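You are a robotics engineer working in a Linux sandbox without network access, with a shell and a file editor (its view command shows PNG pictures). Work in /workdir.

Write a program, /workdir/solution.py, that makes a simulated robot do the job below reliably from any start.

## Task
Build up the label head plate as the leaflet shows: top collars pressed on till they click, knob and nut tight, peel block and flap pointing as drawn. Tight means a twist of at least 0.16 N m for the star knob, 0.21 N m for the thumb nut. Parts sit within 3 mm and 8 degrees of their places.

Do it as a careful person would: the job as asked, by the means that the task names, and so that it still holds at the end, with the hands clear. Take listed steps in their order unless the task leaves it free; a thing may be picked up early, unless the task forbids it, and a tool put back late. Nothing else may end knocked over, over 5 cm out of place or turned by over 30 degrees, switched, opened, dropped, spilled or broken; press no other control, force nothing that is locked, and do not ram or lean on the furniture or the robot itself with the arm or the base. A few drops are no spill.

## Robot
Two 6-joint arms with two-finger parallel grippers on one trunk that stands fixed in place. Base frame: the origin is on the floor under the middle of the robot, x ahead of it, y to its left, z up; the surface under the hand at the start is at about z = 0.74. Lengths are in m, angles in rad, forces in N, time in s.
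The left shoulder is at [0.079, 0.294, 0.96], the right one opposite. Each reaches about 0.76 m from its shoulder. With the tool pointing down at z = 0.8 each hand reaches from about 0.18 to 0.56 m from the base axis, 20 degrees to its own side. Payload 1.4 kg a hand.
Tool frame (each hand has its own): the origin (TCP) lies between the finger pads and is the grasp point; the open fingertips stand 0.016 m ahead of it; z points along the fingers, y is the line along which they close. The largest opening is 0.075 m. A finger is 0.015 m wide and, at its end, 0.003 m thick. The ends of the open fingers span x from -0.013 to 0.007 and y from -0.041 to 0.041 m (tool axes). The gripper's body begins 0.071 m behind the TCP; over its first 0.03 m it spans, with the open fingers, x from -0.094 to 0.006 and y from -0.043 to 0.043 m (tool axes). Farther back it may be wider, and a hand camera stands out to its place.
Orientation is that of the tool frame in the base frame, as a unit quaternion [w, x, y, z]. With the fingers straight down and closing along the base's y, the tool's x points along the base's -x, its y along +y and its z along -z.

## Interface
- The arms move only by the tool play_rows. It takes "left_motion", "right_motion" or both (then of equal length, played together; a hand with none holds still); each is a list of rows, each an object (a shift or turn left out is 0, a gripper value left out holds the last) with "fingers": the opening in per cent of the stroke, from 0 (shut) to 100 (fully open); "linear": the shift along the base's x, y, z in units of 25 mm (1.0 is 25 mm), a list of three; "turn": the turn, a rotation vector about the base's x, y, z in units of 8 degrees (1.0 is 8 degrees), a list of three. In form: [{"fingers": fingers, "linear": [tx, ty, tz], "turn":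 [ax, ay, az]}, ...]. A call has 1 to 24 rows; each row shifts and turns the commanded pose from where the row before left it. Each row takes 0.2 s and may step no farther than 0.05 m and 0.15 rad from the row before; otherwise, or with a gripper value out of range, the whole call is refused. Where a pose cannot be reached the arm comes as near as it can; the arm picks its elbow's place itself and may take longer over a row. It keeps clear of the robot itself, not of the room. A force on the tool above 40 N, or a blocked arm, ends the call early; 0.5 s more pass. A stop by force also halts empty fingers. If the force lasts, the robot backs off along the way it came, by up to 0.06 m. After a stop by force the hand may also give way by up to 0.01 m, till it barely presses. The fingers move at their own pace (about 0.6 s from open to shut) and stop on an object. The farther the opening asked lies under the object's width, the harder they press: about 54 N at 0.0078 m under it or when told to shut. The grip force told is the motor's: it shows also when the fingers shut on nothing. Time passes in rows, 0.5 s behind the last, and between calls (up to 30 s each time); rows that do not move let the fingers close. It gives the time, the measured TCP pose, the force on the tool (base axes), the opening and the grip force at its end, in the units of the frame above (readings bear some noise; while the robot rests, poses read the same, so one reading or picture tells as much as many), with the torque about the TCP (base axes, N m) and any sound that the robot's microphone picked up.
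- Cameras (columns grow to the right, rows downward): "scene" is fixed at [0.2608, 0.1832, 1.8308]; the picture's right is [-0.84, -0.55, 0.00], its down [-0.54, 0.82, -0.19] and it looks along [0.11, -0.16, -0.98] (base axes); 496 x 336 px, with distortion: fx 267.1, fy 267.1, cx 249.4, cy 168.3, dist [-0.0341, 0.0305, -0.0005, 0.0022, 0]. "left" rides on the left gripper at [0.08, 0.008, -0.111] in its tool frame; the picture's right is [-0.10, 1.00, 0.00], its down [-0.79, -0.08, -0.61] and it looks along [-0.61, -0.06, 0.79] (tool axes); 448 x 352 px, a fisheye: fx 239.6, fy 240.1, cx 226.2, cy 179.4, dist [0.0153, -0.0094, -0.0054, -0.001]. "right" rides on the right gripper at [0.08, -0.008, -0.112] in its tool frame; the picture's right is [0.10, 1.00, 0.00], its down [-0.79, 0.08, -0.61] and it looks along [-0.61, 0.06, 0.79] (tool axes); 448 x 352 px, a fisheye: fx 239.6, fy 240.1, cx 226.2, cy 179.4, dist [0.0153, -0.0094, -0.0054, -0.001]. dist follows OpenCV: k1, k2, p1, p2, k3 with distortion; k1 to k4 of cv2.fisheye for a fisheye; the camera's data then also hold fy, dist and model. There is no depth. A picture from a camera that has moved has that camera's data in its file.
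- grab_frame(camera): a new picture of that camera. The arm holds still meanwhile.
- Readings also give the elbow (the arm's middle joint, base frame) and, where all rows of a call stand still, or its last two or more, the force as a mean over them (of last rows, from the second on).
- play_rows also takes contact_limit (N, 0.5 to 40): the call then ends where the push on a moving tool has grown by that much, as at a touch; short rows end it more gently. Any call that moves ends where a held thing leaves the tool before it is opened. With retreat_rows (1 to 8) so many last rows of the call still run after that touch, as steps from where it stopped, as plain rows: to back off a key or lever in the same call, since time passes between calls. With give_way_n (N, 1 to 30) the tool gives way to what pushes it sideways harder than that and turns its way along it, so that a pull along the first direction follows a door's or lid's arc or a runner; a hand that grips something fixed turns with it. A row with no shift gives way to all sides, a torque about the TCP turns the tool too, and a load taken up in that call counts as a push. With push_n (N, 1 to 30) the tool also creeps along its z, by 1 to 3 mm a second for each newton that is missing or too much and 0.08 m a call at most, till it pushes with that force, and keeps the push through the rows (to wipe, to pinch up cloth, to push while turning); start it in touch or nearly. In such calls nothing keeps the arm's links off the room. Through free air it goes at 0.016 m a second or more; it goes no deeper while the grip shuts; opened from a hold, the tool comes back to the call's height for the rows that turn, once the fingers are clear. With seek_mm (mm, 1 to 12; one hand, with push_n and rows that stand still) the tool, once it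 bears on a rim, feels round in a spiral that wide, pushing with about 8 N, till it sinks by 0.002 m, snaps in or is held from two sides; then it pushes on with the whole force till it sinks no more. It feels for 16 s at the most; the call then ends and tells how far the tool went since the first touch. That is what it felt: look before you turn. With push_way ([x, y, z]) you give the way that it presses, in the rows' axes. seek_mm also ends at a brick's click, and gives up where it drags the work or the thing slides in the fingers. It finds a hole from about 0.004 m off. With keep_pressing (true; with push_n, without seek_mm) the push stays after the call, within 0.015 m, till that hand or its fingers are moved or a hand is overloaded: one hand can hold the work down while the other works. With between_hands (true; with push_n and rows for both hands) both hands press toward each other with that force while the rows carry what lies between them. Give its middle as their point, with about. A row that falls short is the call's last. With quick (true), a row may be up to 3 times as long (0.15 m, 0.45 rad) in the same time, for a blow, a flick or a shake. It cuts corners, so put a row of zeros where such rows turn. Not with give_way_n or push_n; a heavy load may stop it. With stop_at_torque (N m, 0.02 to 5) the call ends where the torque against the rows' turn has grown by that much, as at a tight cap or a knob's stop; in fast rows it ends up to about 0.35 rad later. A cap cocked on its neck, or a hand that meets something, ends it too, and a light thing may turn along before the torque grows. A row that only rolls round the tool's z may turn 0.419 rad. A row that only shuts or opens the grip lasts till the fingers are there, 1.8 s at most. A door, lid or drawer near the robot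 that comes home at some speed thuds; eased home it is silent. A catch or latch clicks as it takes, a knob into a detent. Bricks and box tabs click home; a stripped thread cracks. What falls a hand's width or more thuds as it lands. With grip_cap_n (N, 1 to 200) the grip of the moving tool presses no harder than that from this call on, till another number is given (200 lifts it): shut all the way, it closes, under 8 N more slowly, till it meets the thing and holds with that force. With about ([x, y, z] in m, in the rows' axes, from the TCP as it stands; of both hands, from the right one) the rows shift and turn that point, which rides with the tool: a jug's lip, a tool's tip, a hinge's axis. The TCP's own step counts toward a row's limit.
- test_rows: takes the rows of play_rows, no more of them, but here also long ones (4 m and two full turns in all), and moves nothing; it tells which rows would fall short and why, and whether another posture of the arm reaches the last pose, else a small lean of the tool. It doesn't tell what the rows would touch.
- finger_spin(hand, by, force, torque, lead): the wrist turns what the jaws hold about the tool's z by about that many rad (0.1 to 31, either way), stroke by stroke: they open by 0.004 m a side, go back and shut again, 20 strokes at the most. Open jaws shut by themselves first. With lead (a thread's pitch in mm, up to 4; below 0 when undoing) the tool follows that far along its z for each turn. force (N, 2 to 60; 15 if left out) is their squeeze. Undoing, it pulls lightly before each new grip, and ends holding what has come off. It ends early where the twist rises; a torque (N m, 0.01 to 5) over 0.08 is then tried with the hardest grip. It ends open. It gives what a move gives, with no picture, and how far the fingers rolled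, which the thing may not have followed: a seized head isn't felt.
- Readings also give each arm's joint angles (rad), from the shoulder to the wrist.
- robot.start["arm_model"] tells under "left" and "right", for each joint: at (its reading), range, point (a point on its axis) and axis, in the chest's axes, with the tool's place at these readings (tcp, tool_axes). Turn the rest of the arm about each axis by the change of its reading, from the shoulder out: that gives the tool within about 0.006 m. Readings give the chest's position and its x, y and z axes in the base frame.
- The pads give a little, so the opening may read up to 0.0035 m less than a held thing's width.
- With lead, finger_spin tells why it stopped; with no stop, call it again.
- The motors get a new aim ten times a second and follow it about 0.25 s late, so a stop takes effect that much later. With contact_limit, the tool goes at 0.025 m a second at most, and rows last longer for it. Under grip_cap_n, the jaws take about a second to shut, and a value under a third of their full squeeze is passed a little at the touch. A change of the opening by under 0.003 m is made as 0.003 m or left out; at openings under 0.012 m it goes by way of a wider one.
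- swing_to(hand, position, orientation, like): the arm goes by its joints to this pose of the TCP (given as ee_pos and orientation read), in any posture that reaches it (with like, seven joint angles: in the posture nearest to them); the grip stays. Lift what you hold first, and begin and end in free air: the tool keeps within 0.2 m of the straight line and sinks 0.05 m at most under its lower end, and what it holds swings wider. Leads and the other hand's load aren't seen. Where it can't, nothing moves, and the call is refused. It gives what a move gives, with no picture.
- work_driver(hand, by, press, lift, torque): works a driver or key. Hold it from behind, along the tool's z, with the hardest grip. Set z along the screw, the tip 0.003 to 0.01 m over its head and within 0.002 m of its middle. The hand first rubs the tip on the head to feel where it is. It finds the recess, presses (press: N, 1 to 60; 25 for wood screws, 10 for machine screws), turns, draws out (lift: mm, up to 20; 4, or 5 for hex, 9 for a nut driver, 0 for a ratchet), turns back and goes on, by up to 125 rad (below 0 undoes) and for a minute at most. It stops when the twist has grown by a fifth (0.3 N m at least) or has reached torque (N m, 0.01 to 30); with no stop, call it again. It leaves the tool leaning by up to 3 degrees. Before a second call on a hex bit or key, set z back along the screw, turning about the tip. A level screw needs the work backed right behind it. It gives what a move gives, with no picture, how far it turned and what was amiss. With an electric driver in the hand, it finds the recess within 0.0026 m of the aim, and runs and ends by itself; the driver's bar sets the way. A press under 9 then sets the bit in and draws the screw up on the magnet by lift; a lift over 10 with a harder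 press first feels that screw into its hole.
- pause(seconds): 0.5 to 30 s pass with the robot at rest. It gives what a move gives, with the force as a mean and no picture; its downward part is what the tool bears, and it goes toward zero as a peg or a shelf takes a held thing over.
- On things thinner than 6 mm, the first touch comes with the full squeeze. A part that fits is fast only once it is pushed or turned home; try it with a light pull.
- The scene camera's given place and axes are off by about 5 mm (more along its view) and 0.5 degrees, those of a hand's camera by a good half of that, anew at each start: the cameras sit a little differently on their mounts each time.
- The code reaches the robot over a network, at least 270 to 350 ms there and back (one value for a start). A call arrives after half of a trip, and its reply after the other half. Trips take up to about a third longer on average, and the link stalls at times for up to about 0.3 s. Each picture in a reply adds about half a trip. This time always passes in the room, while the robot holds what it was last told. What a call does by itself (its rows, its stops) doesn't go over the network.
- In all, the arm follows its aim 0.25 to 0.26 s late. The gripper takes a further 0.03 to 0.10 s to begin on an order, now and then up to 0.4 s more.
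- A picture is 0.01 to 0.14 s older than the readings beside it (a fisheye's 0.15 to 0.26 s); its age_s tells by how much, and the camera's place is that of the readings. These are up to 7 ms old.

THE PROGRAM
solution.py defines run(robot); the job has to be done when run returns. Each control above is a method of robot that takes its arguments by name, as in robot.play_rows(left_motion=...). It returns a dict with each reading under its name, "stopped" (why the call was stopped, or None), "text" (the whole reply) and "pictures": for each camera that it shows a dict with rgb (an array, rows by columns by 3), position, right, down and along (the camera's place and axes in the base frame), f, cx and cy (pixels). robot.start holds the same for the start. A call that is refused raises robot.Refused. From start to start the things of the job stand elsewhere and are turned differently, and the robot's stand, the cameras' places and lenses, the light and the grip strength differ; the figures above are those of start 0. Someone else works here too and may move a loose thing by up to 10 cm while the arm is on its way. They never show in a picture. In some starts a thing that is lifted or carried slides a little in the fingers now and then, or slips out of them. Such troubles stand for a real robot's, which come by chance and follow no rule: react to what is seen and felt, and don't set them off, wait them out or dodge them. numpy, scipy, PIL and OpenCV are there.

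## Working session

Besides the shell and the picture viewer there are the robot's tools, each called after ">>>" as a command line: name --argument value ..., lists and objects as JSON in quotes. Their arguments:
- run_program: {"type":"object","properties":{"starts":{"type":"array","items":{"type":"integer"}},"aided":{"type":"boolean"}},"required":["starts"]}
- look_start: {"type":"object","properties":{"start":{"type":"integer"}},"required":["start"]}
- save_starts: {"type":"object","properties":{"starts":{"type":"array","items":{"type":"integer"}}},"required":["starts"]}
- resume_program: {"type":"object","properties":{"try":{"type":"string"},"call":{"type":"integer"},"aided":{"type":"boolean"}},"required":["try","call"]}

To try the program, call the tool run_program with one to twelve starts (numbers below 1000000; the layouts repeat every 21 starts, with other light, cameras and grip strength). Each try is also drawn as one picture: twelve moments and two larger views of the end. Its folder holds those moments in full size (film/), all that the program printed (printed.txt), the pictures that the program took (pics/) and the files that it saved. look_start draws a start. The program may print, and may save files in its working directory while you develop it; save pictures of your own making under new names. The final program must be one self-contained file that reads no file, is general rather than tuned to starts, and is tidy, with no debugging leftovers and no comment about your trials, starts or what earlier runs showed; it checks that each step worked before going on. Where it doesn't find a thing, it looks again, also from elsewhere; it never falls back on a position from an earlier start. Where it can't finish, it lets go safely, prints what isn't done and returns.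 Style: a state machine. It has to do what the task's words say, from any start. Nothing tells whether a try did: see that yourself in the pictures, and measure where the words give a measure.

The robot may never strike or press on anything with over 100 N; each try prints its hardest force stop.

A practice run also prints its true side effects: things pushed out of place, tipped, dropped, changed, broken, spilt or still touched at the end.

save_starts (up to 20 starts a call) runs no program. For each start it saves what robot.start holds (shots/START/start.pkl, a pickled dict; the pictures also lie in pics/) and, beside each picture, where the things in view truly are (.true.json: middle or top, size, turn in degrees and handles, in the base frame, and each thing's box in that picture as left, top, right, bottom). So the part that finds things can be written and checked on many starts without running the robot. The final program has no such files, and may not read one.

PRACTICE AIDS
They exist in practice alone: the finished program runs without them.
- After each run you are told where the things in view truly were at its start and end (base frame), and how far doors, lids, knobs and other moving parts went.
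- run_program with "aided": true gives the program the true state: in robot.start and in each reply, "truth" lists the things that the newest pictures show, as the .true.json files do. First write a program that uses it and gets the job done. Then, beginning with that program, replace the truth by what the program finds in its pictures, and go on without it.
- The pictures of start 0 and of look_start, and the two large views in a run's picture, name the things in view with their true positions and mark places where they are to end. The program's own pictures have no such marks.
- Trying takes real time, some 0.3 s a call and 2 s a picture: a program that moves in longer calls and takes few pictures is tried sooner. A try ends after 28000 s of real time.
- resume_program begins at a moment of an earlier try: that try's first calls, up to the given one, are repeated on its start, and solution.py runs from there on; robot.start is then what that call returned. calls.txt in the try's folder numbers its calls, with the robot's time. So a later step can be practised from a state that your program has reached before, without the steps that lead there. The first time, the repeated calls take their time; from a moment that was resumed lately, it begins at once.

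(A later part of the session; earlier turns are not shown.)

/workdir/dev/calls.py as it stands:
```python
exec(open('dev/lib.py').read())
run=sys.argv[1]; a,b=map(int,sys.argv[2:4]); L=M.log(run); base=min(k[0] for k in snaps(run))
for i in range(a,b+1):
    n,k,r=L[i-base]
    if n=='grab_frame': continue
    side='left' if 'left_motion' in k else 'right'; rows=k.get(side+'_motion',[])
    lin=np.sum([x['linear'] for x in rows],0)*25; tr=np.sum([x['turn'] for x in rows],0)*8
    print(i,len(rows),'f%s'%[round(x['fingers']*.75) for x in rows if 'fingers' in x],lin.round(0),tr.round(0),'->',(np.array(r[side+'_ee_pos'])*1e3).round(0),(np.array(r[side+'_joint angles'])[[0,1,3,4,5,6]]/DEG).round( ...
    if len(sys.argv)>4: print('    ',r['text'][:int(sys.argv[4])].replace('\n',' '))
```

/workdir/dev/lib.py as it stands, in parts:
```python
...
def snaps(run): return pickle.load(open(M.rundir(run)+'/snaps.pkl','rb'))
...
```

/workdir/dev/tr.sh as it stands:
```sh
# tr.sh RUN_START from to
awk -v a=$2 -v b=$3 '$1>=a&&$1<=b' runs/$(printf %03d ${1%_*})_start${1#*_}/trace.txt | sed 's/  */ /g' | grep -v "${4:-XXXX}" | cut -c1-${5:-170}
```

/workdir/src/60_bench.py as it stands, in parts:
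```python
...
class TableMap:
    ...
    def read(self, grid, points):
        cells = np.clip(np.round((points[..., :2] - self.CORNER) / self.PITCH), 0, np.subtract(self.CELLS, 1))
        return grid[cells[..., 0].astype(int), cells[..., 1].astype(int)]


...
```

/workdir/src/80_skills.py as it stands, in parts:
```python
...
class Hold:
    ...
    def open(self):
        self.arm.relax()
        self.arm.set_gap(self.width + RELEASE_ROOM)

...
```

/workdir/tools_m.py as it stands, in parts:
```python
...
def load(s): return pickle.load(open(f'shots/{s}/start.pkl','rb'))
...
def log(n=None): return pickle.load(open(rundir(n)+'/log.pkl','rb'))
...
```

>>> run_program --starts '[2,5,10,3]' --aided true

```text
start 2: the program ran to its end; ended at 2983 s after 1129 calls; force stops 0; side effects: none; picture: runs/038_start2/film.png
truly, at the start (base frame, m): label head plate middle [0.424, -0.135, 0.774], turned -139.0 degrees; flat collar middle [0.456, 0.263, 0.75], turned -107.0 degrees; guide roller middle [0.522, 0.243, 0.757], turned -107.0 degrees; flat collar middle [0.438, 0.199, 0.75], turned -107.0 degrees; guide roller middle [0.503, 0.18, 0.757], turned -107.0 degrees; flat collar middle [0.419, 0.136, 0.75], turned -107.0 degrees; guide roller middle [0.484, 0.117, 0.757], turned -107.0 degrees; drive roller middle [0.453, -0.375, 0.761], turned -114.0 degrees; clamp disc middle [0.427, -0.436, 0.748], turned -114.0 degrees; peel block middle [0.501, -0.435, 0.753], turned -114.0 degrees; wipe-down flap middle [0.565, -0.453, 0.757], turned -114.0 degrees; clip-on collar middle [0.587, 0.224, 0.753], turned -17.0 degrees; clip-on collar middle [0.568, 0.161, 0.753], turned -17.0 degrees; clip-on collar middle [0.549, 0.097, 0.753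], turned -17.0 degrees; star knob middle [0.402, -0.492, 0.753], turned -24.0 degrees; thumb nut middle [0.521, -0.549, 0.752], turned -24.0 degrees
truly, at the end (base frame, m): label head plate middle [0.351, -0.093, 0.774], turned -97.0 degrees; flat collar middle [0.459, 0.262, 0.75], turned -107.0 degrees; guide roller middle [0.524, 0.243, 0.757], turned -107.0 degrees; flat collar middle [0.44, 0.199, 0.75], turned -107.0 degrees; guide roller middle [0.505, 0.18, 0.757], turned -107.0 degrees; flat collar middle [0.421, 0.136, 0.75], turned -107.0 degrees; guide roller middle [0.481, 0.118, 0.757], turned -108.0 degrees; drive roller middle [0.455, -0.376, 0.761], turned -117.0 degrees; clamp disc middle [0.429, -0.435, 0.748], turned -157.0 degrees; peel block middle [0.471, -0.274, 0.749], turned -150.0 degrees; wipe-down flap middle [0.325, -0.547, 0.753], turned -179.0 degrees; clip-on collar middle [0.589, 0.223, 0.753], turned -17.0 degrees; clip-on collar middle [0.57, 0.16, 0.753], turned -17.0 degrees; clip-on collar middle [0.527, 0.112, 0.753], turned -17.0 degrees; star knob middle [0.403, -0.49, 0.753], turned 121.0 degrees; thumb nut middle [0.521, -0.547, 0.752], turned -23.0 degrees
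calls 1130 pics 567 t 2983.1 real 2387

start 5: the program ran to its end; ended at 1614 s after 672 calls; force stops 0; side effects: none; picture: runs/038_start5/film.png
truly, at the start (base frame, m): label head plate middle [0.52, -0.035, 0.774], turned -82.0 degrees; flat collar middle [0.472, 0.381, 0.75], turned -118.0 degrees; guide roller middle [0.532, 0.349, 0.757], turned -118.0 degrees; flat collar middle [0.441, 0.322, 0.75], turned -118.0 degrees; guide roller middle [0.501, 0.291, 0.757], turned -118.0 degrees; flat collar middle [0.41, 0.264, 0.75], turned -118.0 degrees; guide roller middle [0.47, 0.232, 0.757], turned -118.0 degrees; drive roller middle [0.437, -0.291, 0.761], turned -83.0 degrees; clamp disc middle [0.444, -0.357, 0.748], turned -83.0 degrees; peel block middle [0.509, -0.319, 0.753], turned -83.0 degrees; wipe-down flap middle [0.573, -0.302, 0.757], turned -83.0 degrees; clip-on collar middle [0.592, 0.317, 0.753], turned -28.0 degrees; clip-on collar middle [0.561, 0.259, 0.753], turned -28.0 degrees; clip-on collar middle [0.53, 0.2, 0.753], turned -28.0 degrees; star knob middle [0.452, -0.419, 0.753], turned 7.0 degrees; thumb nut middle [0.583, -0.407, 0.752], turned 7.0 degrees
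truly, at the end (base frame, m): label head plate middle [0.344, 0.005, 0.774], turned -87.0 degrees; flat collar middle [0.472, 0.381, 0.75], turned -118.0 degrees; guide roller middle [0.532, 0.349, 0.757], turned -118.0 degrees; flat collar middle [0.441, 0.322, 0.75], turned -118.0 degrees; guide roller middle [0.501, 0.291, 0.757], turned -118.0 degrees; flat collar middle [0.41, 0.264, 0.75], turned -118.0 degrees; guide roller middle [0.47, 0.232, 0.757], turned -118.0 degrees; drive roller middle [0.437, -0.291, 0.761], turned -84.0 degrees; clamp disc middle [0.447, -0.357, 0.748], turned -28.0 degrees; peel block middle [0.509, -0.319, 0.753], turned -82.0 degrees; wipe-down flap middle [0.413, -0.209, 0.753], turned -89.0 degrees; clip-on collar middle [0.592, 0.317, 0.753], turned -28.0 degrees; clip-on collar middle [0.561, 0.259, 0.753], turned -28.0 degrees; clip-on collar middle [0.53, 0.2, 0.753], turned -28.0 degrees; star knob middle [0.452, -0.421, 0.753], turned 7.0 degrees; thumb nut middle [0.583, -0.407, 0.752], turned 7.0 degrees
calls 673 pics 339 t 1613.4 real 1226

start 10: the program ran to its end; ended at 3415 s after 1263 calls; force stops 1, the hardest at 44 N; side effects: none; picture: runs/038_start10/film.png
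truly, at the start (base frame, m): label head plate middle [0.334, -0.187, 0.774], turned -15.0 degrees; flat collar middle [0.408, 0.176, 0.75], turned -76.0 degrees; guide roller middle [0.474, 0.193, 0.757], turned -76.0 degrees; flat collar middle [0.424, 0.112, 0.75], turned -76.0 degrees; guide roller middle [0.49, 0.129, 0.757], turned -76.0 degrees; flat collar middle [0.441, 0.048, 0.75], turned -76.0 degrees; guide roller middle [0.507, 0.065, 0.757], turned -76.0 degrees; drive roller middle [0.356, -0.431, 0.761], turned -101.0 degrees; clamp disc middle [0.343, -0.496, 0.748], turned -101.0 degrees; peel block middle [0.416, -0.479, 0.753], turned -101.0 degrees; wipe-down flap middle [0.482, -0.483, 0.757], turned -101.0 degrees; clip-on collar middle [0.54, 0.21, 0.753], turned 14.0 degrees; clip-on collar middle [0.556, 0.146, 0.753], turned 14.0 degrees; clip-on collar middle [0.573, 0.082, 0.753], turned 14.0 degrees; star knob middle [0.331, -0.556, 0.753], turned -11.0 degrees; thumb nut middle [0.46, -0.586, 0.752], turned -11.0 degrees
truly, at the end (base frame, m): label head plate middle [0.361, 0.067, 0.779], turned -52.0 degrees; flat collar middle [0.424, 0.287, 0.75], turned -86.0 degrees; guide roller middle [0.492, 0.293, 0.757], turned -84.0 degrees; flat collar middle [0.43, 0.221, 0.75], turned -84.0 degrees; guide roller middle [0.498, 0.228, 0.757], turned -84.0 degrees; flat collar middle [0.437, 0.155, 0.75], turned -84.0 degrees; guide roller middle [0.505, 0.162, 0.757], turned -84.0 degrees; drive roller middle [0.365, -0.453, 0.761], turned -101.0 degrees; clamp disc middle [0.352, -0.522, 0.748], turned -75.0 degrees; peel block middle [0.276, -0.096, 0.749], turned -152.0 degrees; wipe-down flap middle [0.494, -0.507, 0.757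], turned -102.0 degrees; clip-on collar middle [0.56, 0.3, 0.754], turned 5.0 degrees; clip-on collar middle [0.566, 0.234, 0.754], turned 6.0 degrees; clip-on collar middle [0.572, 0.169, 0.753], turned 6.0 degrees; star knob middle [0.452, 0.277, 0.755], turned -95.0 degrees; thumb nut middle [0.469, -0.608, 0.752], turned -12.0 degrees
calls 1264 pics 637 t 3414.8 real 2830

start 3: the program ran to its end; ended at 1766 s after 765 calls; force stops 0; side effects: none; picture: runs/038_start3/film.png
truly, at the start (base frame, m): label head plate middle [0.388, -0.161, 0.774], turned -6.0 degrees; flat collar middle [0.457, 0.153, 0.75], turned -80.0 degrees; guide roller middle [0.524, 0.165, 0.757], turned -80.0 degrees; flat collar middle [0.468, 0.088, 0.75], turned -80.0 degrees; guide roller middle [0.535, 0.1, 0.757], turned -80.0 degrees; flat collar middle [0.479, 0.023, 0.75], turned -80.0 degrees; guide roller middle [0.546, 0.035, 0.757], turned -80.0 degrees; drive roller middle [0.309, -0.345, 0.761], turned -90.0 degrees; clamp disc middle [0.308, -0.411, 0.748], turned -90.0 degrees; peel block middle [0.377, -0.381, 0.753], turned -90.0 degrees; wipe-down flap middle [0.443, -0.373, 0.757], turned -90.0 degrees; clip-on collar middle [0.591, 0.176, 0.753], turned 10.0 degrees; clip-on collar middle [0.602, 0.111, 0.753], turned 10.0 degrees; clip-on collar middle [0.613, 0.046, 0.753], turned 10.0 degrees; star knob middle [0.308, -0.473, 0.753], turned 0.0 degrees; thumb nut middle [0.44, -0.478, 0.752], turned 0.0 degrees
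truly, at the end (base frame, m): label head plate middle [0.373, -0.085, 0.774], turned -58.0 degrees; flat collar middle [0.471, 0.178, 0.75], turned -82.0 degrees; guide roller middle [0.539, 0.187, 0.757], turned -82.0 degrees; flat collar middle [0.48, 0.112, 0.75], turned -82.0 degrees; guide roller middle [0.548, 0.122, 0.757], turned -83.0 degrees; flat collar middle [0.489, 0.047, 0.75], turned -83.0 degrees; guide roller middle [0.556, 0.057, 0.757], turned -83.0 degrees; drive roller middle [0.309, -0.345, 0.761], turned -90.0 degrees; clamp disc middle [0.309, -0.411, 0.748], turned -51.0 degrees; peel block middle [0.376, -0.379, 0.753], turned -89.0 degrees; wipe-down flap middle [0.447, -0.374, 0.757], turned -89.0 degrees; clip-on collar middle [0.607, 0.197, 0.753], turned 7.0 degrees; clip-on collar middle [0.615, 0.131, 0.753], turned 7.0 degrees; clip-on collar middle [0.624, 0.066, 0.753], turned 7.0 degrees; star knob middle [0.309, -0.473, 0.753], turned 72.0 degrees; thumb nut middle [0.44, -0.478, 0.752], turned 0.0 degrees
calls 766 pics 383 t 1765.7 real 1374
```

```bash
cd /workdir; for s in 2 5 10 3; do echo == $s; grep -h "DROP\|RESULT\|STOPPED\|Trace" runs/038_start$s/trace.txt | cut -c1-150; done
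```

```text
== 2
 192  418 DROP flap from [ 377.7 -268.2  863.2] to [ 459. -323.  754.] tilt 91 on plate False
 465 1177 RESULT flap True 179 time 759 setdowns 2 searches 5
 492 1235 DROP peel block from [ 373.8 -198.1  856.6] to [ 398. -217.  767.] tilt 90 on plate True
 572 1497 RESULT peel block True 5 time 262 setdowns 1 searches 2
 598 1556 DROP star knob from [ 387.4 -208.4  861.9] to [ 357. -174.  764.] tilt 180 on plate True
 719 1877 RESULT star knob True 1 time 321 setdowns 2 searches 3
 740 1922 DROP flap from [ 315.8 -335.   862.3] to [ 383. -358.  752.] tilt 90 on plate False
 812 2108 RESULT flap True 1 time 186 setdowns 1 searches 2
 840 2169 DROP peel block from [311.3  21.7 854.4] to [221. -43. 752.] tilt 90 on plate False
 964 2573 RESULT peel block True 2 time 405 setdowns 2 searches 3
 987 2622 DROP star knob from [ 402.4 -437.   862.4] to [ 413. -458.  754.] tilt 6 on plate False
1023 2719 RESULT star knob True 4 time 97 setdowns 0 searches 1
1046 2762 DROP clamp disc from [ 417.8 -348.4  863. ] to [ 461. -339.  754.] tilt 160 on plate False
1121 2961 RESULT clamp disc True 179 time 198 setdowns 1 searches 2
== 5
  94  222   STOPPED stopped in row 12 (left hand): the arm was blocked; the commanded pose is now the measured one
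 160  345 DROP flap from [ 428.5 -191.9  862. ] to [553. -96. 747.] tilt 90 on plate False
 232  526 RESULT flap True 1 time 182 setdowns 1 searches 2
 258  581 DROP peel block from [ 367.8 -108.5  855.8] to [ 347. -111.  764.] tilt 0 on plate True
 294  697 RESULT peel block True 2 time 116 setdowns 0 searches 1
 317  748 DROP star knob from [ 438.6 -323.1  863.6] to [ 415. -379.  759.] tilt 161 on plate False
 392  942 RESULT star knob True 1 time 194 setdowns 1 searches 2
 415  986 DROP flap from [ 375.8 -153.8  863.2] to [341. -36. 768.] tilt 180 on plate True
 451 1064 RESULT flap True 179 time 77 setdowns 0 searches 1
 478 1119 DROP peel block from [372.2 -99.5 856.2] to [ 388. -132.  764.] tilt 0 on plate True
 514 1227 RESULT peel block True 1 time 109 setdowns 0 searches 1
 535 1273 DROP star knob from [ 434.5 -293.1  863. ] to [ 426. -329.  756.] tilt 23 on plate False
 609 1468 RESULT star knob True 1 time 194 setdowns 1 searches 2
 633 1514 DROP clamp disc from [ 409.4 -136.7  862.1] to [ 425. -123.  759.] tilt 0 on plate True
 665 1593 RESULT clamp disc True 1 time 79 setdowns 0 searches 1
== 10
 148  334   STOPPED stopped in row 11 (left hand): the arm was blocked; the commanded pose is now the measured one
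 151  339   STOPPED stopped in row 15 (left hand): the arm was blocked; the commanded pose is now the measured one
 213  476 DROP flap from [ 464.7 -422.9  864.3] to [ 487. -415.  755.] tilt 91 on plate False
 461 1180 RESULT flap True 179 time 705 setdowns 1 searches 4
 487 1232 DROP peel block from [ 362.4 -302.9  855.5] to [ 355. -356.  752.] tilt 90 on plate False
 565 1485 RESULT peel block True 3 time 253 setdowns 1 searches 2
 592 1545 DROP star knob from [ 358.  -475.   864.2] to [ 436. -445.  762.] tilt 90 on plate False
 662 1723 RESULT star knob True 1 time 178 setdowns 1 searches 2
 687 1772 DROP flap from [ 456.6 -408.1  864.2] to [ 410. -424.  751.] tilt 90 on plate False
 762 1959 RESULT flap True 179 time 186 setdowns 1 searches 2
 789 2014 DROP peel block from [ 317.3 -133.9  858.9] to [ 288. -106.  764.] tilt 180 on plate True
 832 2151   STOPPED stopped in row 10 (left hand): the force on the tool passed its limit at 44 N (the readings are from after the stop); the commande
1089 2987 RESULT peel block False None time 972 setdowns 7 searches 8
1111 3035 DROP star knob from [435.9 -59.7 863.3] to [442. -37. 773.] tilt 39 on plate True
1190 3245 RESULT star knob True 2 time 210 setdowns 1 searches 2
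1217 3302 DROP clamp disc from [ 412.9 -184.5  860.6] to [ 501. -133.  744.] tilt 180 on plate False
1253 3389 RESULT clamp disc True 179 time 87 setdowns 0 searches 1
== 3
 208  443 DROP flap from [ 388.1 -223.2  864.4] to [ 422. -263.  760.] tilt 17 on plate False
 280  614 RESULT flap True 0 time 171 setdowns 1 searches 2
 304  657 DROP peel block from [ 328.7 -201.2  860. ] to [ 297. -255.  749.] tilt 0 on plate False
 337  760 RESULT peel block True 0 time 103 setdowns 0 searches 1
 362  807 DROP star knob from [ 378.8 -292.1  862.5] to [ 435. -314.  762.] tilt 90 on plate False
 439  993 RESULT star knob True 1 time 186 setdowns 1 searches 2
 463 1038 DROP flap from [ 397.3 -251.5  861.5] to [ 520. -303.  747.] tilt 90 on plate False
 540 1224 RESULT flap True 178 time 187 setdowns 1 searches 2
 566 1280 DROP peel block from [ 325.9 -206.8  851.9] to [ 346. -192.  764.] tilt 0 on plate True
 601 1398 RESULT peel block True 1 time 118 setdowns 0 searches 1
 623 1441 DROP star knob from [ 335.4 -390.3  862.8] to [ 348. -393.  757.] tilt 37 on plate False
 700 1623 RESULT star knob True 0 time 182 setdowns 1 searches 2
 725 1669 DROP clamp disc from [ 392.6 -247.7  861.8] to [ 411. -225.  759.] tilt 0 on plate True
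 758 1747 RESULT clamp disc True 1 time 77 setdowns 0 searches 1
```

```bash
cd /workdir && sh dev/tr.sh 38_10 789 905 "XXX" 250 | cut -c1-200 | grep -v "cpu" | head -70; python dev/calls.py 38_10 822 840 | cut -c1-220
```

```text
 789 2014 DROP peel block from [ 317.3 -133.9 858.9] to [ 288. -106. 764.] tilt 180 on plate True
 789 2014 LOST peel block 1 
 790 2018 SEARCH peel block 1 
 793 2022 see r plate T n147(157) q0.98 s1.1 err[ 2.4 -1.2 0.5] yaw-0.2 lean0/0
 796 2028 see r plate T n88(99) q0.98 s1.2 err[ 2.5 -1.2 0.5] yaw-0.2 lean0/0
 800 2038 see r plate T n136(145) q0.99 s2.6 err[ 2.4 -1.2 0.5] yaw-0.2 lean0/0
 800 2038 strays 3 0.87[ 290.2 -106.6 762.9] l180 0.87[ 290.1 -106.6 763. ] l180
 803 2061 see r plate T n156(164) q0.99 s0.9 err[ 2.4 -1.2 0.5] yaw-0.2 lean0/0
 806 2068 see r plate T n89(104) q0.96 s1.9 err[ 2.4 -1.2 0.5] yaw-0.2 lean0/0
 810 2077 see r plate T n139(149) q0.99 s1.3 err[ 2.4 -1.2 0.5] yaw-0.2 lean0/0
 810 2077 strays 6 0.95[ 291. -107.4 763.1] l180 0.95[ 291. -107.4 763.1] l180
 810 2077 CHOOSE peel block 1 
 810 2077 PICK peel block 1 left tilt48 swing-58 [321.2 -88.3 772.1]
 816 2116 see l plate T n88(106) q0.95 s1.6 err[ 2.4 -1.2 0.5] yaw-0.2 lean0/0 | peel F n97 q1.00 s1.3 c1.9 err[ 3.3 -1. 17.1] yaw0.3 lean180/180
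 819 2120 see l plate F n48(86) q0.85 s0.8 err[ 2.4 -1.2 0.5] yaw-0.2 lean0/0 | peel N n20 q1.00 s1.1 c1.1 err[ 3.3 -1. 17.1] yaw0.3 lean180/180
 822 2124 see l plate F n22(69) q0.82 s1.6 err[ 2.4 -1.2 0.5] yaw-0.2 lean0/0 | peel N n23 q0.79 s3.2 c0.6 err[ 3.3 -1. 17.1] yaw0.3 lean180/180
 824 2133 close True gap33.3 [-0.7 0. 8.8]
 824 2133 LIFT peel block 1 
 827 2136 see l plate F n8(81) q0.00 s0.0 err[ 6.6 -15.2 0.5] yaw2.8 lean0/2 | peel T n85 q0.52 s1.8 c0.6/n84 q0.49 s1.2 c0.7 err[11.8 -3.2 21.1] yaw-23.8 lean174/178
 827 2136 SET_DOWN peel block 1 
 831 2147 see l plate F n2(98) q0.00 s0.0 err[ -30.4 -258.2 0.5] yaw-50.2 lean0/65 | peel F n152 q0.25 s1.5 c0.1/n151 q0.28 s2.6 c0.5 err[ 5.5 9.2 -1.8] yaw-10.0 lean115/116
 832 2151 STOPPED stopped in row 10 (left hand): the force on the tool passed its limit at 44 N (the readings are from after the stop); the commanded pose is now the me
 834 2156 SEARCH peel block 2 
 837 2165 see l plate T n112(156) q0.01 s0.8/n111(153) q0.01 s0.5 err[ 1.2 -3.9 1.8] yaw-0.2 lean0/4
 840 2171 see l plate T n104(122) q0.88 s5.8/n104(122) q0.89 s5.2 err[ 1.6 -4.1 2.4] yaw0.5 lean0/4
 844 2180 see l plate T n104(127) q0.94 s4.9/n102(119) q0.93 s2.3 err[ 1.8 -1.7 2.2] yaw-0.2 lean0/4
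 844 2180 strays 3 0.95[320.2 102.6 765.8] l176 0.95[320.1 102.6 766.3] l175
 846 2206 see l plate T n132(149) q0.95 s4.6/n130(148) q0.95 s3.7 err[-0.3 -2. 2.5] yaw0.1 lean0/4
 849 2211 see l plate T n143(167) q0.82 s5.1/n145(167) q0.80 s4.5 err[-5. -5.7 0.9] yaw0.2 lean0/4
 853 2221 see l plate T n127(157) q0.94 s7.7/n117(149) q0.85 s3.2 err[ 0.9 -3.8 -0.4] yaw-0.0 lean0/4
 853 2221 strays 6 0.94[318.9 103.4 764.9] l175 0.94[318.9 103.4 764.9] l175
 853 2221 CHOOSE peel block 2 
 853 2221 ARRANGE peel block 1 
 853 2221 CHOOSE peel block 3 
 853 2221 PICK peel block 2 right tilt6 swing22 [325.3 138.2 775.3]
 859 2269 see r plate F n48(84) q0.21 s2.1 err[ 0.4 -4.2 -0.4] yaw0.0 lean0/4 | peel T n171 q0.96 s2.9 c0.3 err[ 1.1 -0.3 17. ] yaw0.8 lean176/176
 862 2272 see r plate F n53(79) q0.62 s2.9 err[ 0.3 -4.2 -0.4] yaw0.0 lean0/4 | peel T n177 q0.90 s1.8 c0.5 err[ 1.2 -0. 17.6] yaw0.7 lean176/176
 865 2276 see r plate F n48(73) q0.71 s3.0 err[ 0.3 -4.2 -0.4] yaw0.1 lean0/4 | peel T n176 q0.81 s1.0 c0.7 err[ 1.3 0.2 17.8] yaw0.7 lean176/176
 867 2280 close True gap23.8 [-0.5 -0. 7.6]
 867 2280 LIFT peel block 2 
 870 2283 see r plate F n46(73) q0.76 s3.1 err[ 0.3 -4.2 -0.4] yaw0.1 lean0/4 | peel T n133 q0.81 s2.4 c0.8 err[ 2.7 1.9 17.4] yaw0.2 lean176/179
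 870 2283 SET_DOWN peel block 2 
 874 2292 see r plate N n6 q0.00 s0.0 err[ 0.3 -4.2 -0.4] yaw0.1 lean0/4 | peel T n133 q0.68 s1.8 c0.9/n132 q0.86 s1.8 c0.9 err[ 0.8 2.3 13.6] yaw1.3 lean117/119
 877 2301 SEARCH peel block 3 
 880 2309 see r plate T n56(84) q1.00 s2.0 err[ 1.3 -3.8 -0.3] yaw0.1 lean0/4
 883 2314 see r plate T n80(120) q0.91 s2.0 err[ 1.4 -3.3 -0.4] yaw0.1 lean0/4
 887 2324 see r plate F n63 q0.67 s2.6/n62 q0.76 s0.6 err[ 1.4 -3.3 -0.4] yaw0.1 lean0/4
 887 2324 strays 3 0.99[ 378.3 -179.5 746.5] l180 0.99[ 378.3 -179.5 746.5] l180
 889 2350 see r plate T n57(98) q0.91 s0.9 err[ 1.7 -3.3 -0.3] yaw0.2 lean0/4
 892 2356 see r plate F n106(139) q0.83 s1.7/n105(147) q0.82 s1.6 err[ 1.7 -3.3 -0.3] yaw0.2 lean0/4
 896 2366 see r plate F n46 q0.61 s3.6/n44 q0.91 s1.1 err[ 1.7 -3.3 -0.3] yaw0.2 lean0/4
 896 2366 strays 6 1.02[ 379. -179. 747.] l180 1.02[ 379. -179. 747.] l180
 896 2366 CHOOSE peel block 4 
 896 2366 PICK peel block 3 right tilt0 swing35 [ 399.2 -149.4 756. ]
 900 2401 see r plate T n82(97) q0.87 s1.4 err[ 2. -3.2 -0.3] yaw0.2 lean0/4 | peel T n200 q0.95 s0.9 c0.1 err[ 2.4 -2.4 15.4] yaw-0.5 lean178/180
 903 2405 see r plate F n74(81) q0.82 s1.3 err[ 2.1 -3.1 -0.3] yaw0.2 lean0/4 | peel T n200 q0.85 s1.9 c0.7 err[ 2.6 -2.2 15.4] yaw-0.5 lean178/180
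823 6 f[] [-0.  0. -0.] [ 0. -0.  0.] -> [ 293. -104.  777.] [ 49.  43. 103.  10.  46. -57.] F [0. 0. 0.] M [0.04, 0.0, -0.03] g70.7 
824 2 f[0] [ 0.  0. -0.] [ 0.  0. -0.] -> [ 288. -101.  776.] [ 49.  43. 103.  11.  46. -57.] F [-1.  3. -0.] M [0.01, -0.02, -0.11] g33.3 
825 10 f[] [-5.  4. 54.] [ 0.  1. -0.] -> [288. -85. 786.] [ 49.  40. 102.  18.  50. -58.] F [  2.  -3. -16.] M [-0.5, 0.02, -0.13] g33.0 
828 24 f[] [ 39. 187.  66.] [-6. 58. 82.] -> [337.  85. 889.] [ 15.   8. 141. -12.  42.  21.] F [ 2. -4. -1.] M [-0.1, -1.22, -0.43] g32.5 
829 18 f[] [-12.  49. -53.] [-11.  20.  24.] -> [328. 125. 882.] [  3.  16. 158. -52.  32.  51.] F [-4. -3.  7.] M [-0.03, -1.58, -0.23] g33.5 
832 18 f[] [ -8.  12. -98.] [ 1. 13.  4.] -> [342. 129. 878.] [  1.  33. 153. -78.  21.  56.] F [-0.  1. -0.] M [0.43, -0.49, 0.02] g31.8 stopped in row 10 (left hand): the force on the tool passed its limit at 44 N (the
833 2 f[45] [ 0.  0. -0.] [ 0.  0. -0.] -> [340. 127. 871.] [  1.  33. 154. -75.  23.  58.] F [-0. -1.  1.] M [-0.04, -0.15, -0.12] g45.7 
834 15 f[] [33. 28. 56.] [ 0.  0. -0.] -> [372. 156. 920.] [ -5.  18. 145. -42.  19.  51.] F [ 0. -1. -2.] M [0.03, -0.03, 0.03] g45.7 
835 24 f[75] [-68. -12. -57.] [ 75.  27. -14.] -> [306. 144. 866.] [ 29.  15. 114.  48.  91.  27.] F [-4.  3. -1.] M [-0.07, -0.01, -0.04] g74.7 
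836 7 f[75] [-1.  1. -0.] [ 0.  0. -0.] -> [305. 146. 865.] [ 29.  16. 113.  49.  92.  26.] F [-1.  1.  0.] M [-0.06, 0.01, 0.04] g74.7 
838 22 f[75] [-2. 13.  7.] [-2. -0. 60.] -> [303. 158. 871.] [ 23.   7. 122.  49.  92.  79.] F [ 1. -1.  0.] M [-0.02, -0.01, -0.03] g74.7 
```

View /workdir/runs/038_start10/film.png

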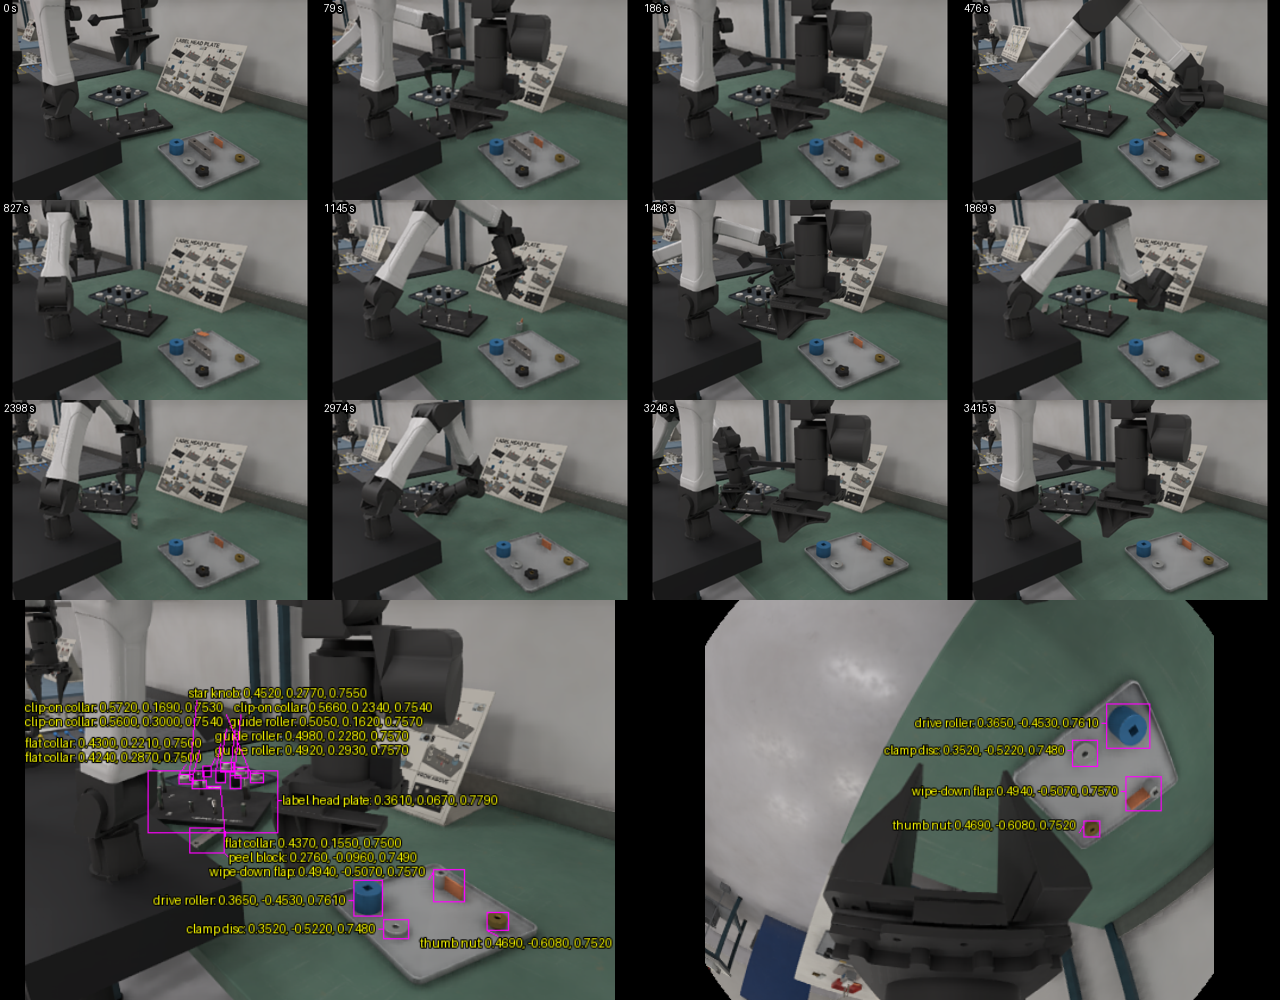

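```bash
cd /workdir && python dev/calls.py 38_10 871 878 | cut -c1-200; sh dev/tr.sh 38_10 905 1089 "see . plate [TFN] [^|]*$" 250 | sed 's/see . plate[^|]*|/ /' | cut -c1-140 | grep "PICK\|strays 6\|close\|lean1[012]"; sh dev/tr.sh 38_2 840 964 "see . plate [TFN] [^|]*$" 250 | sed 's/see . plate[^|]*|/ /' | cut -c1-140 | grep "PICK\|strays 6\|close\|lean[23]"; cat > tmp/q.py <<'E'
exec(open('dev/lib.py').read())
R=[]
for d in sorted(glob.glob('runs/03[4678]_start*')):
    L=pickle.load(open(d+'/log.pkl','rb'))
    for c,st in pickle.load(open(d+'/snaps.pkl','rb')):
        if st=='LIFT':
            side='left' if 'left_motion' in L[c][1] else 'right'
            R.append((round((L[c+1][2][side+'_ee_pos'][2]-L[c][2][side+'_ee_pos'][2])*1e3),L[c+1][2][side+'_ft_force'][2],d[5:],c))
print(len(R),sorted(R)[:12],sorted(R)[-2:])
E
python tmp/q.py
```

```text
871 24 f[] [  49. -268.  -19.] [-25. -60. -18.] -> [ 370. -161.  807.] [ 50.  34. 129.   0. 146. -23.] F [-0.  1. -1.] M [0.08, 0.08, 0.03] g23.8 
872 4 f[] [0. 0. 0.] [0. 0. 0.] -> [ 370. -161.  807.] [ 50.  34. 129.   0. 146. -23.] F [ 0.  1. -2.] M [0.05, 0.06, 0.03] g23.8 
875 14 f[] [  2.  -3. -57.] [-1. -1. -1.] -> [ 372. -164.  754.] [ 50.  46. 127. -12. 148. -23.] F [-2. -2.  2.] M [0.57, 0.2, 0.33] g23.8 
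876 2 f[36] [ 0. -0.  0.] [-0.  0.  0.] -> [ 374. -165.  760.] [ 50.  45. 128. -12. 150. -24.] F [-2. -1.  4.] M [0.13, 0.08, -0.01] g35.7 
877 14 f[] [-35.  19.  57.] [-0. -0. -0.] -> [ 341. -150.  816.] [ 56.  36. 125.  14. 153.  -9.] F [ 1.  0. -2.] M [0.0, -0.04, 0.0] g35.7 
878 24 f[75] [47.  5. 58.] [ 54.  37. -59.] -> [ 386. -145.  876.] [22. 35. 83. 66. 89. 21.] F [-8. -2. -1.] M [-0.02, -0.11, 0.08] g74.7 
 908 2413 close True gap23.8 [0.4 0. 9.4]
 915 2424   peel T n135 q0.88 s1.8 c0.3 err[ 0.2 4.1 13.9] yaw3.1 lean116/118
 938 2495 strays 6 0.64[ 350.6 -185.1 743.7] l177 0.63[ 350.6 -185.1 743.6] l177
 938 2495 PICK peel block 4 right tilt0 swing34 [ 370.1 -155.3 752.9]
 950 2541 close True gap23.8 [-0.1 -0. 9.3]
 958 2559   peel T n134 q0.81 s2.1 c1.3 err[ 2. -7.1 13.9] yaw1.1 lean116/118
 983 2644 strays 6 0.59[ 317.9 -194.3 743.1] l179 0.59[ 317.9 -194.3 743.1] l179
 983 2644 PICK peel block 5 right tilt0 swing5 [ 286. -210.1 752.6]
 993 2688 close True gap23.8 [ 0.1 -0. 7.9]
1001 2704   peel T n116 q0.85 s1.9 c1.6 err[ 3.2 -6.8 16.4] yaw0.2 lean116/118
1025 2787 strays 6 0.93[ 272.1 -192.4 746.9] l180 0.93[ 272.1 -192.4 746.9] l180
1025 2787 PICK peel block 6 right tilt0 swing4 [ 303. -174.5 755.9]
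1036 2835 close True gap23.8 [-0.5 -0. 10. ]
1043 2846   peel T n134 q0.90 s1.6 c0.2 err[-0.9 2.4 13.6] yaw3.0 lean117/119
1066 2922 strays 6 0.75[ 334.2 -171.9 753.4] l100 0.75[ 335.6 -170.7 756.4] l78
1066 2922 PICK peel block 7 right tilt0 swing33 [ 360.8 -146.4 754.4]
1078 2965 close True gap17.5 [-0.8 -0. 8.7]
1089 2987 PICK star knob 1 right tilt16 swing-15 [ 334.6 -561.6 744. ]
 863 2248 strays 6 0.88[222.2 -44.3 751.3] l91 0.88[222.2 -44.3 751.3] l91
 863 2248 PICK peel block 1 left tilt-12 swing-13 [205.2 -11.6 751.4]
 877 2294 close True gap17.8 [-0.5 0. 7.8]
 885 2312   peel T n68 q0.87 s2.1 c0.2 err[1.5 1.6 3.5] yaw0.8 lean27/27
 909 2390 strays 6 0.84[269.9 147.5 750.2] l91 0.84[269.9 147.5 750.2] l91
 909 2390 PICK peel block 2 left tilt0 swing-25 [295.3 120.7 751.1]
 919 2427 close True gap17.8 [-0.4 -0. 8.8]
 926 2439   peel T n63 q0.83 s2.8 c0.7 err[2. 2.4 2. ] yaw-0.7 lean30/29
 950 2513 strays 6 0.98[298.9 125.6 747.8] l0 0.98[298.9 125.5 747.4] l0
 950 2513 PICK peel block 3 right tilt0 swing-58 [334.6 126.9 740. ]
 961 2570 close True gap23.8 [-0.5 -0. 8.7]
374 [(10, -16.0, '038_start10', 824), (20, -4.2, '038_start2', 568), (32, -3.9, '037_start2', 731), (35, -3.4, '038_start10', 561), (35, -3.3, '037_start9', 862), (36, -4.5, '036_start34', 808), (36, -4.1, '037_start10', 1298), (36, -4.0, '036_start27', 620), (36, -3.4, '036_start35', 736), (36, -0.8, '037_start9', 271), (37, -4.8, '037_start9', 760), (37, -4.8, '038_start2', 484)] [(52, 0.2, '036_start27', 255), (54, -0.9, '034_start24', 264)]
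```

```bash
cd /workdir && sh dev/tr.sh 38_2 192 465 "see . plate [TFN] [^|]*$" 250 | sed 's/see . plate[^|]*|/ /' | cut -c1-140 | grep -v "cpu\|CHOOSE\|strays 1 *$\|stock" | head -50; echo;  sh dev/tr.sh 38_10 213 461 "see . plate [TFN] [^|]*$" 250 | sed 's/see . plate[^|]*|/ /' | cut -c1-140 | grep -v "cpu\|CHOOSE\|strays 1 *$\|stock" | head -50
```

```text
 192 418 DROP flap from [ 377.7 -268.2 863.2] to [ 459. -323. 754.] tilt 91 on plate False
 192 418 LOST flap 1 
 193 421 SEARCH flap 1 
 202 442 strays 3 0.57[ 464.9 -317.9 764.2] l70
 212 471 strays 6 
 226 520 strays 1 0.62[ 474.9 -331.3 766.5] l17
 228 530 strays 1 0.67[ 462.6 -323.2 753.5] l90 0.64[ 447. -338.2 756.5] l90
 263 630 strays 3 
 272 658 strays 3 0.57[ 448.2 -336.7 754. ] l91 0.56[ 448. -337.1 753.4] l88
 282 689 strays 6 0.58[ 447.3 -337.8 755.3] l92 0.58[ 447. -338.3 755.1] l91
 282 689 PICK flap 1 right tilt6 swing52 [ 442.1 -360.8 756.7]
 286 708   flap T n72 q0.69 s0.7 c1.1/n72 q0.69 s0.7 c1.1 err[-31.8 -50.7 16. ] yaw-178.3 lean90/91
 289 712   flap T n78 q0.65 s2.4 c1.1/n94 q0.72 s1.2 c1.2 err[-32. -50.4 15.8] yaw-178.6 lean90/91
 292 716   flap T n75 q0.64 s2.1 c1.1/n75 q0.68 s1.2 c1.1 err[-32. -50.2 15.3] yaw-178.8 lean90/91
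 294 720 close False gap0.0 
 296 725 SEARCH flap 2 
 306 745 strays 3 
 344 873 SEARCH flap 3 
 355 901 strays 3 0.56[ 465.1 -323.8 752.6] l93
 365 932 strays 6 0.84[ 466.3 -324.3 753.4] l90 0.84[ 466.3 -324.3 753.4] l90
 365 932 PICK flap 2 right tilt0 swing45 [ 471.5 -301.5 749.9]
 369 950   flap T n121 q0.98 s0.8 c1.0 err[-4.6 9.5 8.7] yaw-0.3 lean90/90
 372 954   flap T n75 q0.93 s2.3 c0.9 err[-4.5 9.6 9.2] yaw-0.3 lean90/90
 375 958   flap T n73 q0.85 s2.4 c0.8 err[-4.2 9.6 9.7] yaw-0.2 lean90/90
 377 962 close True gap25.4 [-0. -0. 8.5]
 377 962 LIFT flap 1 
 380 965   flap T n55 q0.98 s1.7 c1.2 err[-4.5 10.3 9.3] yaw0.6 lean90/90
 380 965 SET_DOWN flap 1 
 384 976   flap T n57 q0.86 s1.8 c1.4 err[-0.9 -0.8 2.6] yaw-0.2 lean25/156
 387 985 SEARCH flap 4 
 397 1011 strays 3 0.65[ 486.7 -275.3 743.8] l91 0.64[ 486.6 -275.3 743.9] l91
 407 1040 strays 6 0.77[ 487.3 -275.4 744.7] l90 0.77[ 487.2 -275.3 744.8] l90
 407 1040 PICK flap 3 right tilt0 swing-72 [ 467.5 -263. 748.4]
 410 1053   flap T n83 q1.00 s1.0 c1.2 err[-7.9 -7.3 15.2] yaw0.0 lean90/90
 413 1057   flap T n85 q1.00 s1.7 c1.1 err[-7.9 -7.2 16. ] yaw0.1 lean90/90
 416 1060   flap T n81 q1.00 s1.0 c1.3 err[-7.9 -7.2 16. ] yaw0.0 lean90/90
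 418 1065 close True gap25.4 [-0.7 0. 7.8]
 418 1065 LIFT flap 2 
 421 1068   flap T n50 q0.86 s1.4 c1.3 err[-7.6 -5.8 16.9] yaw0.0 lean90/89
 421 1068 SET_DOWN flap 2 
 425 1076   flap T n55 q0.95 s1.8 c1.0 err[-0.7 -3.2 2.1] yaw1.1 lean25/155
 428 1086 SEARCH flap 5 
 439 1111 strays 3 0.61[ 468.4 -276.8 750.1] l0 0.61[ 468.4 -276.8 750.1] l0
 449 1141 strays 6 0.67[ 468.4 -278.2 751.2] l0 0.67[ 468.4 -278.2 751.2] l0
 449 1141 PICK flap 4 right tilt0 swing81 [ 457.9 -261.5 744. ]
 456 1166   flap T n127 q0.89 s2.1 c0.8 err[ 3.9 -0.9 3.7] yaw0.2 lean0/180
 459 1170   flap T n126 q0.80 s2.0 c0.9/n126 q0.91 s2.4 c0.9 err[ 3.9 -0.8 3.5] yaw0.2 lean0/180
 461 1174 close True gap20.8 [-0.5 -0. 8.6]
 461 1174 LIFT flap 3 
 464 1177   flap T n96 q0.81 s1.7 c1.0 err[ 3.7 -1. 3.6] yaw0.5 lean1/179

 213 476 DROP flap from [ 464.7 -422.9 864.3] to [ 487. -415. 755.] tilt 91 on plate False
 213 476 LOST flap 1 
 214 479 SEARCH flap 1 
 225 501 strays 3 
 229 518 strays 1 0.57[556.5 65.9 774.7] l137
 239 550 strays 1 0.57[ 502.1 -422.1 763.6] l112
 278 662 strays 3 
 291 703 strays 3 0.61[706.2 30.2 768.2] l144 0.58[704.8 17.6 766.8] l38
 301 732 strays 6 0.59[705.1 22.1 766.8] l146 0.56[705.2 18.4 766.9] l39
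 301 732 SEARCH flap 2 
 312 770 strays 3 0.56[ 491.3 -418.1 753.7] l89
 322 800 strays 6 
 337 849 strays 1 0.57[ 490. -416.7 757.5] l90
 375 961 strays 3 0.57[ 491.3 -417.9 754.5] l91 0.55[ 491.5 -417.9 754. ] l88
 385 990 strays 6 
 385 990 SEARCH flap 3 
 395 1018 strays 3 0.58[ 490.7 -418.8 753.6] l90 0.56[ 490.8 -418.8 753.3] l88
 405 1049 strays 6 0.80[ 490.7 -419.1 754.2] l89 0.79[ 490.5 -419. 754.4] l90
 405 1049 PICK flap 1 right tilt0 swing-84 [ 505.9 -401.5 750. ]
 408 1064   flap T n131 q0.90 s0.9 c1.1 err[15.9 -6.2 8.1] yaw-0.2 lean88/91
 411 1067   flap T n130 q0.92 s0.5 c0.9 err[15.8 -6.1 8.4] yaw-0.2 lean88/91
 414 1071   flap T n130 q0.96 s1.4 c1.0 err[15.8 -6. 8.8] yaw-0.1 lean89/91
 415 1073 close True gap25.3 [-0.2 0. 8.4]
 415 1073 LIFT flap 1 
 418 1076   flap T n57 q0.91 s2.4 c1.2 err[15.2 -5.3 9.8] yaw0.3 lean88/91
 418 1076 SET_DOWN flap 1 
 422 1087   flap F n53 q0.89 s1.1 c1.9 err[1.2 2.5 4.4] yaw-1.3 lean25/154
 425 1097 SEARCH flap 4 
 435 1118 strays 3 0.98[ 547.3 -369.5 751.4] l0 0.98[ 547.3 -369.5 751.4] l0
 445 1148 strays 6 0.96[ 546.8 -369.8 752.1] l0 0.95[ 546.8 -369.8 752.1] l0
 445 1148 PICK flap 2 right tilt0 swing48 [ 529.2 -378.7 740. ]
 453 1172   flap T n125 q0.95 s1.5 c0.7 err[ 4.9 -2.5 0. ] yaw0.2 lean0/180
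 456 1175   flap T n123 q0.95 s1.6 c0.8 err[ 4.9 -2.4 0.1] yaw0.2 lean0/180
 457 1178 close True gap20.5 [-0.4 0. 8. ]
 457 1178 LIFT flap 2 
 460 1180   flap T n72 q0.87 s1.3 c1.0 err[ 5.3 -2. 0.4] yaw0.5 lean1/179
 461 1180 RESULT flap True 179 time 705 setdowns 1 searches 4
 461 1180 SET_DOWN flap 1 
```

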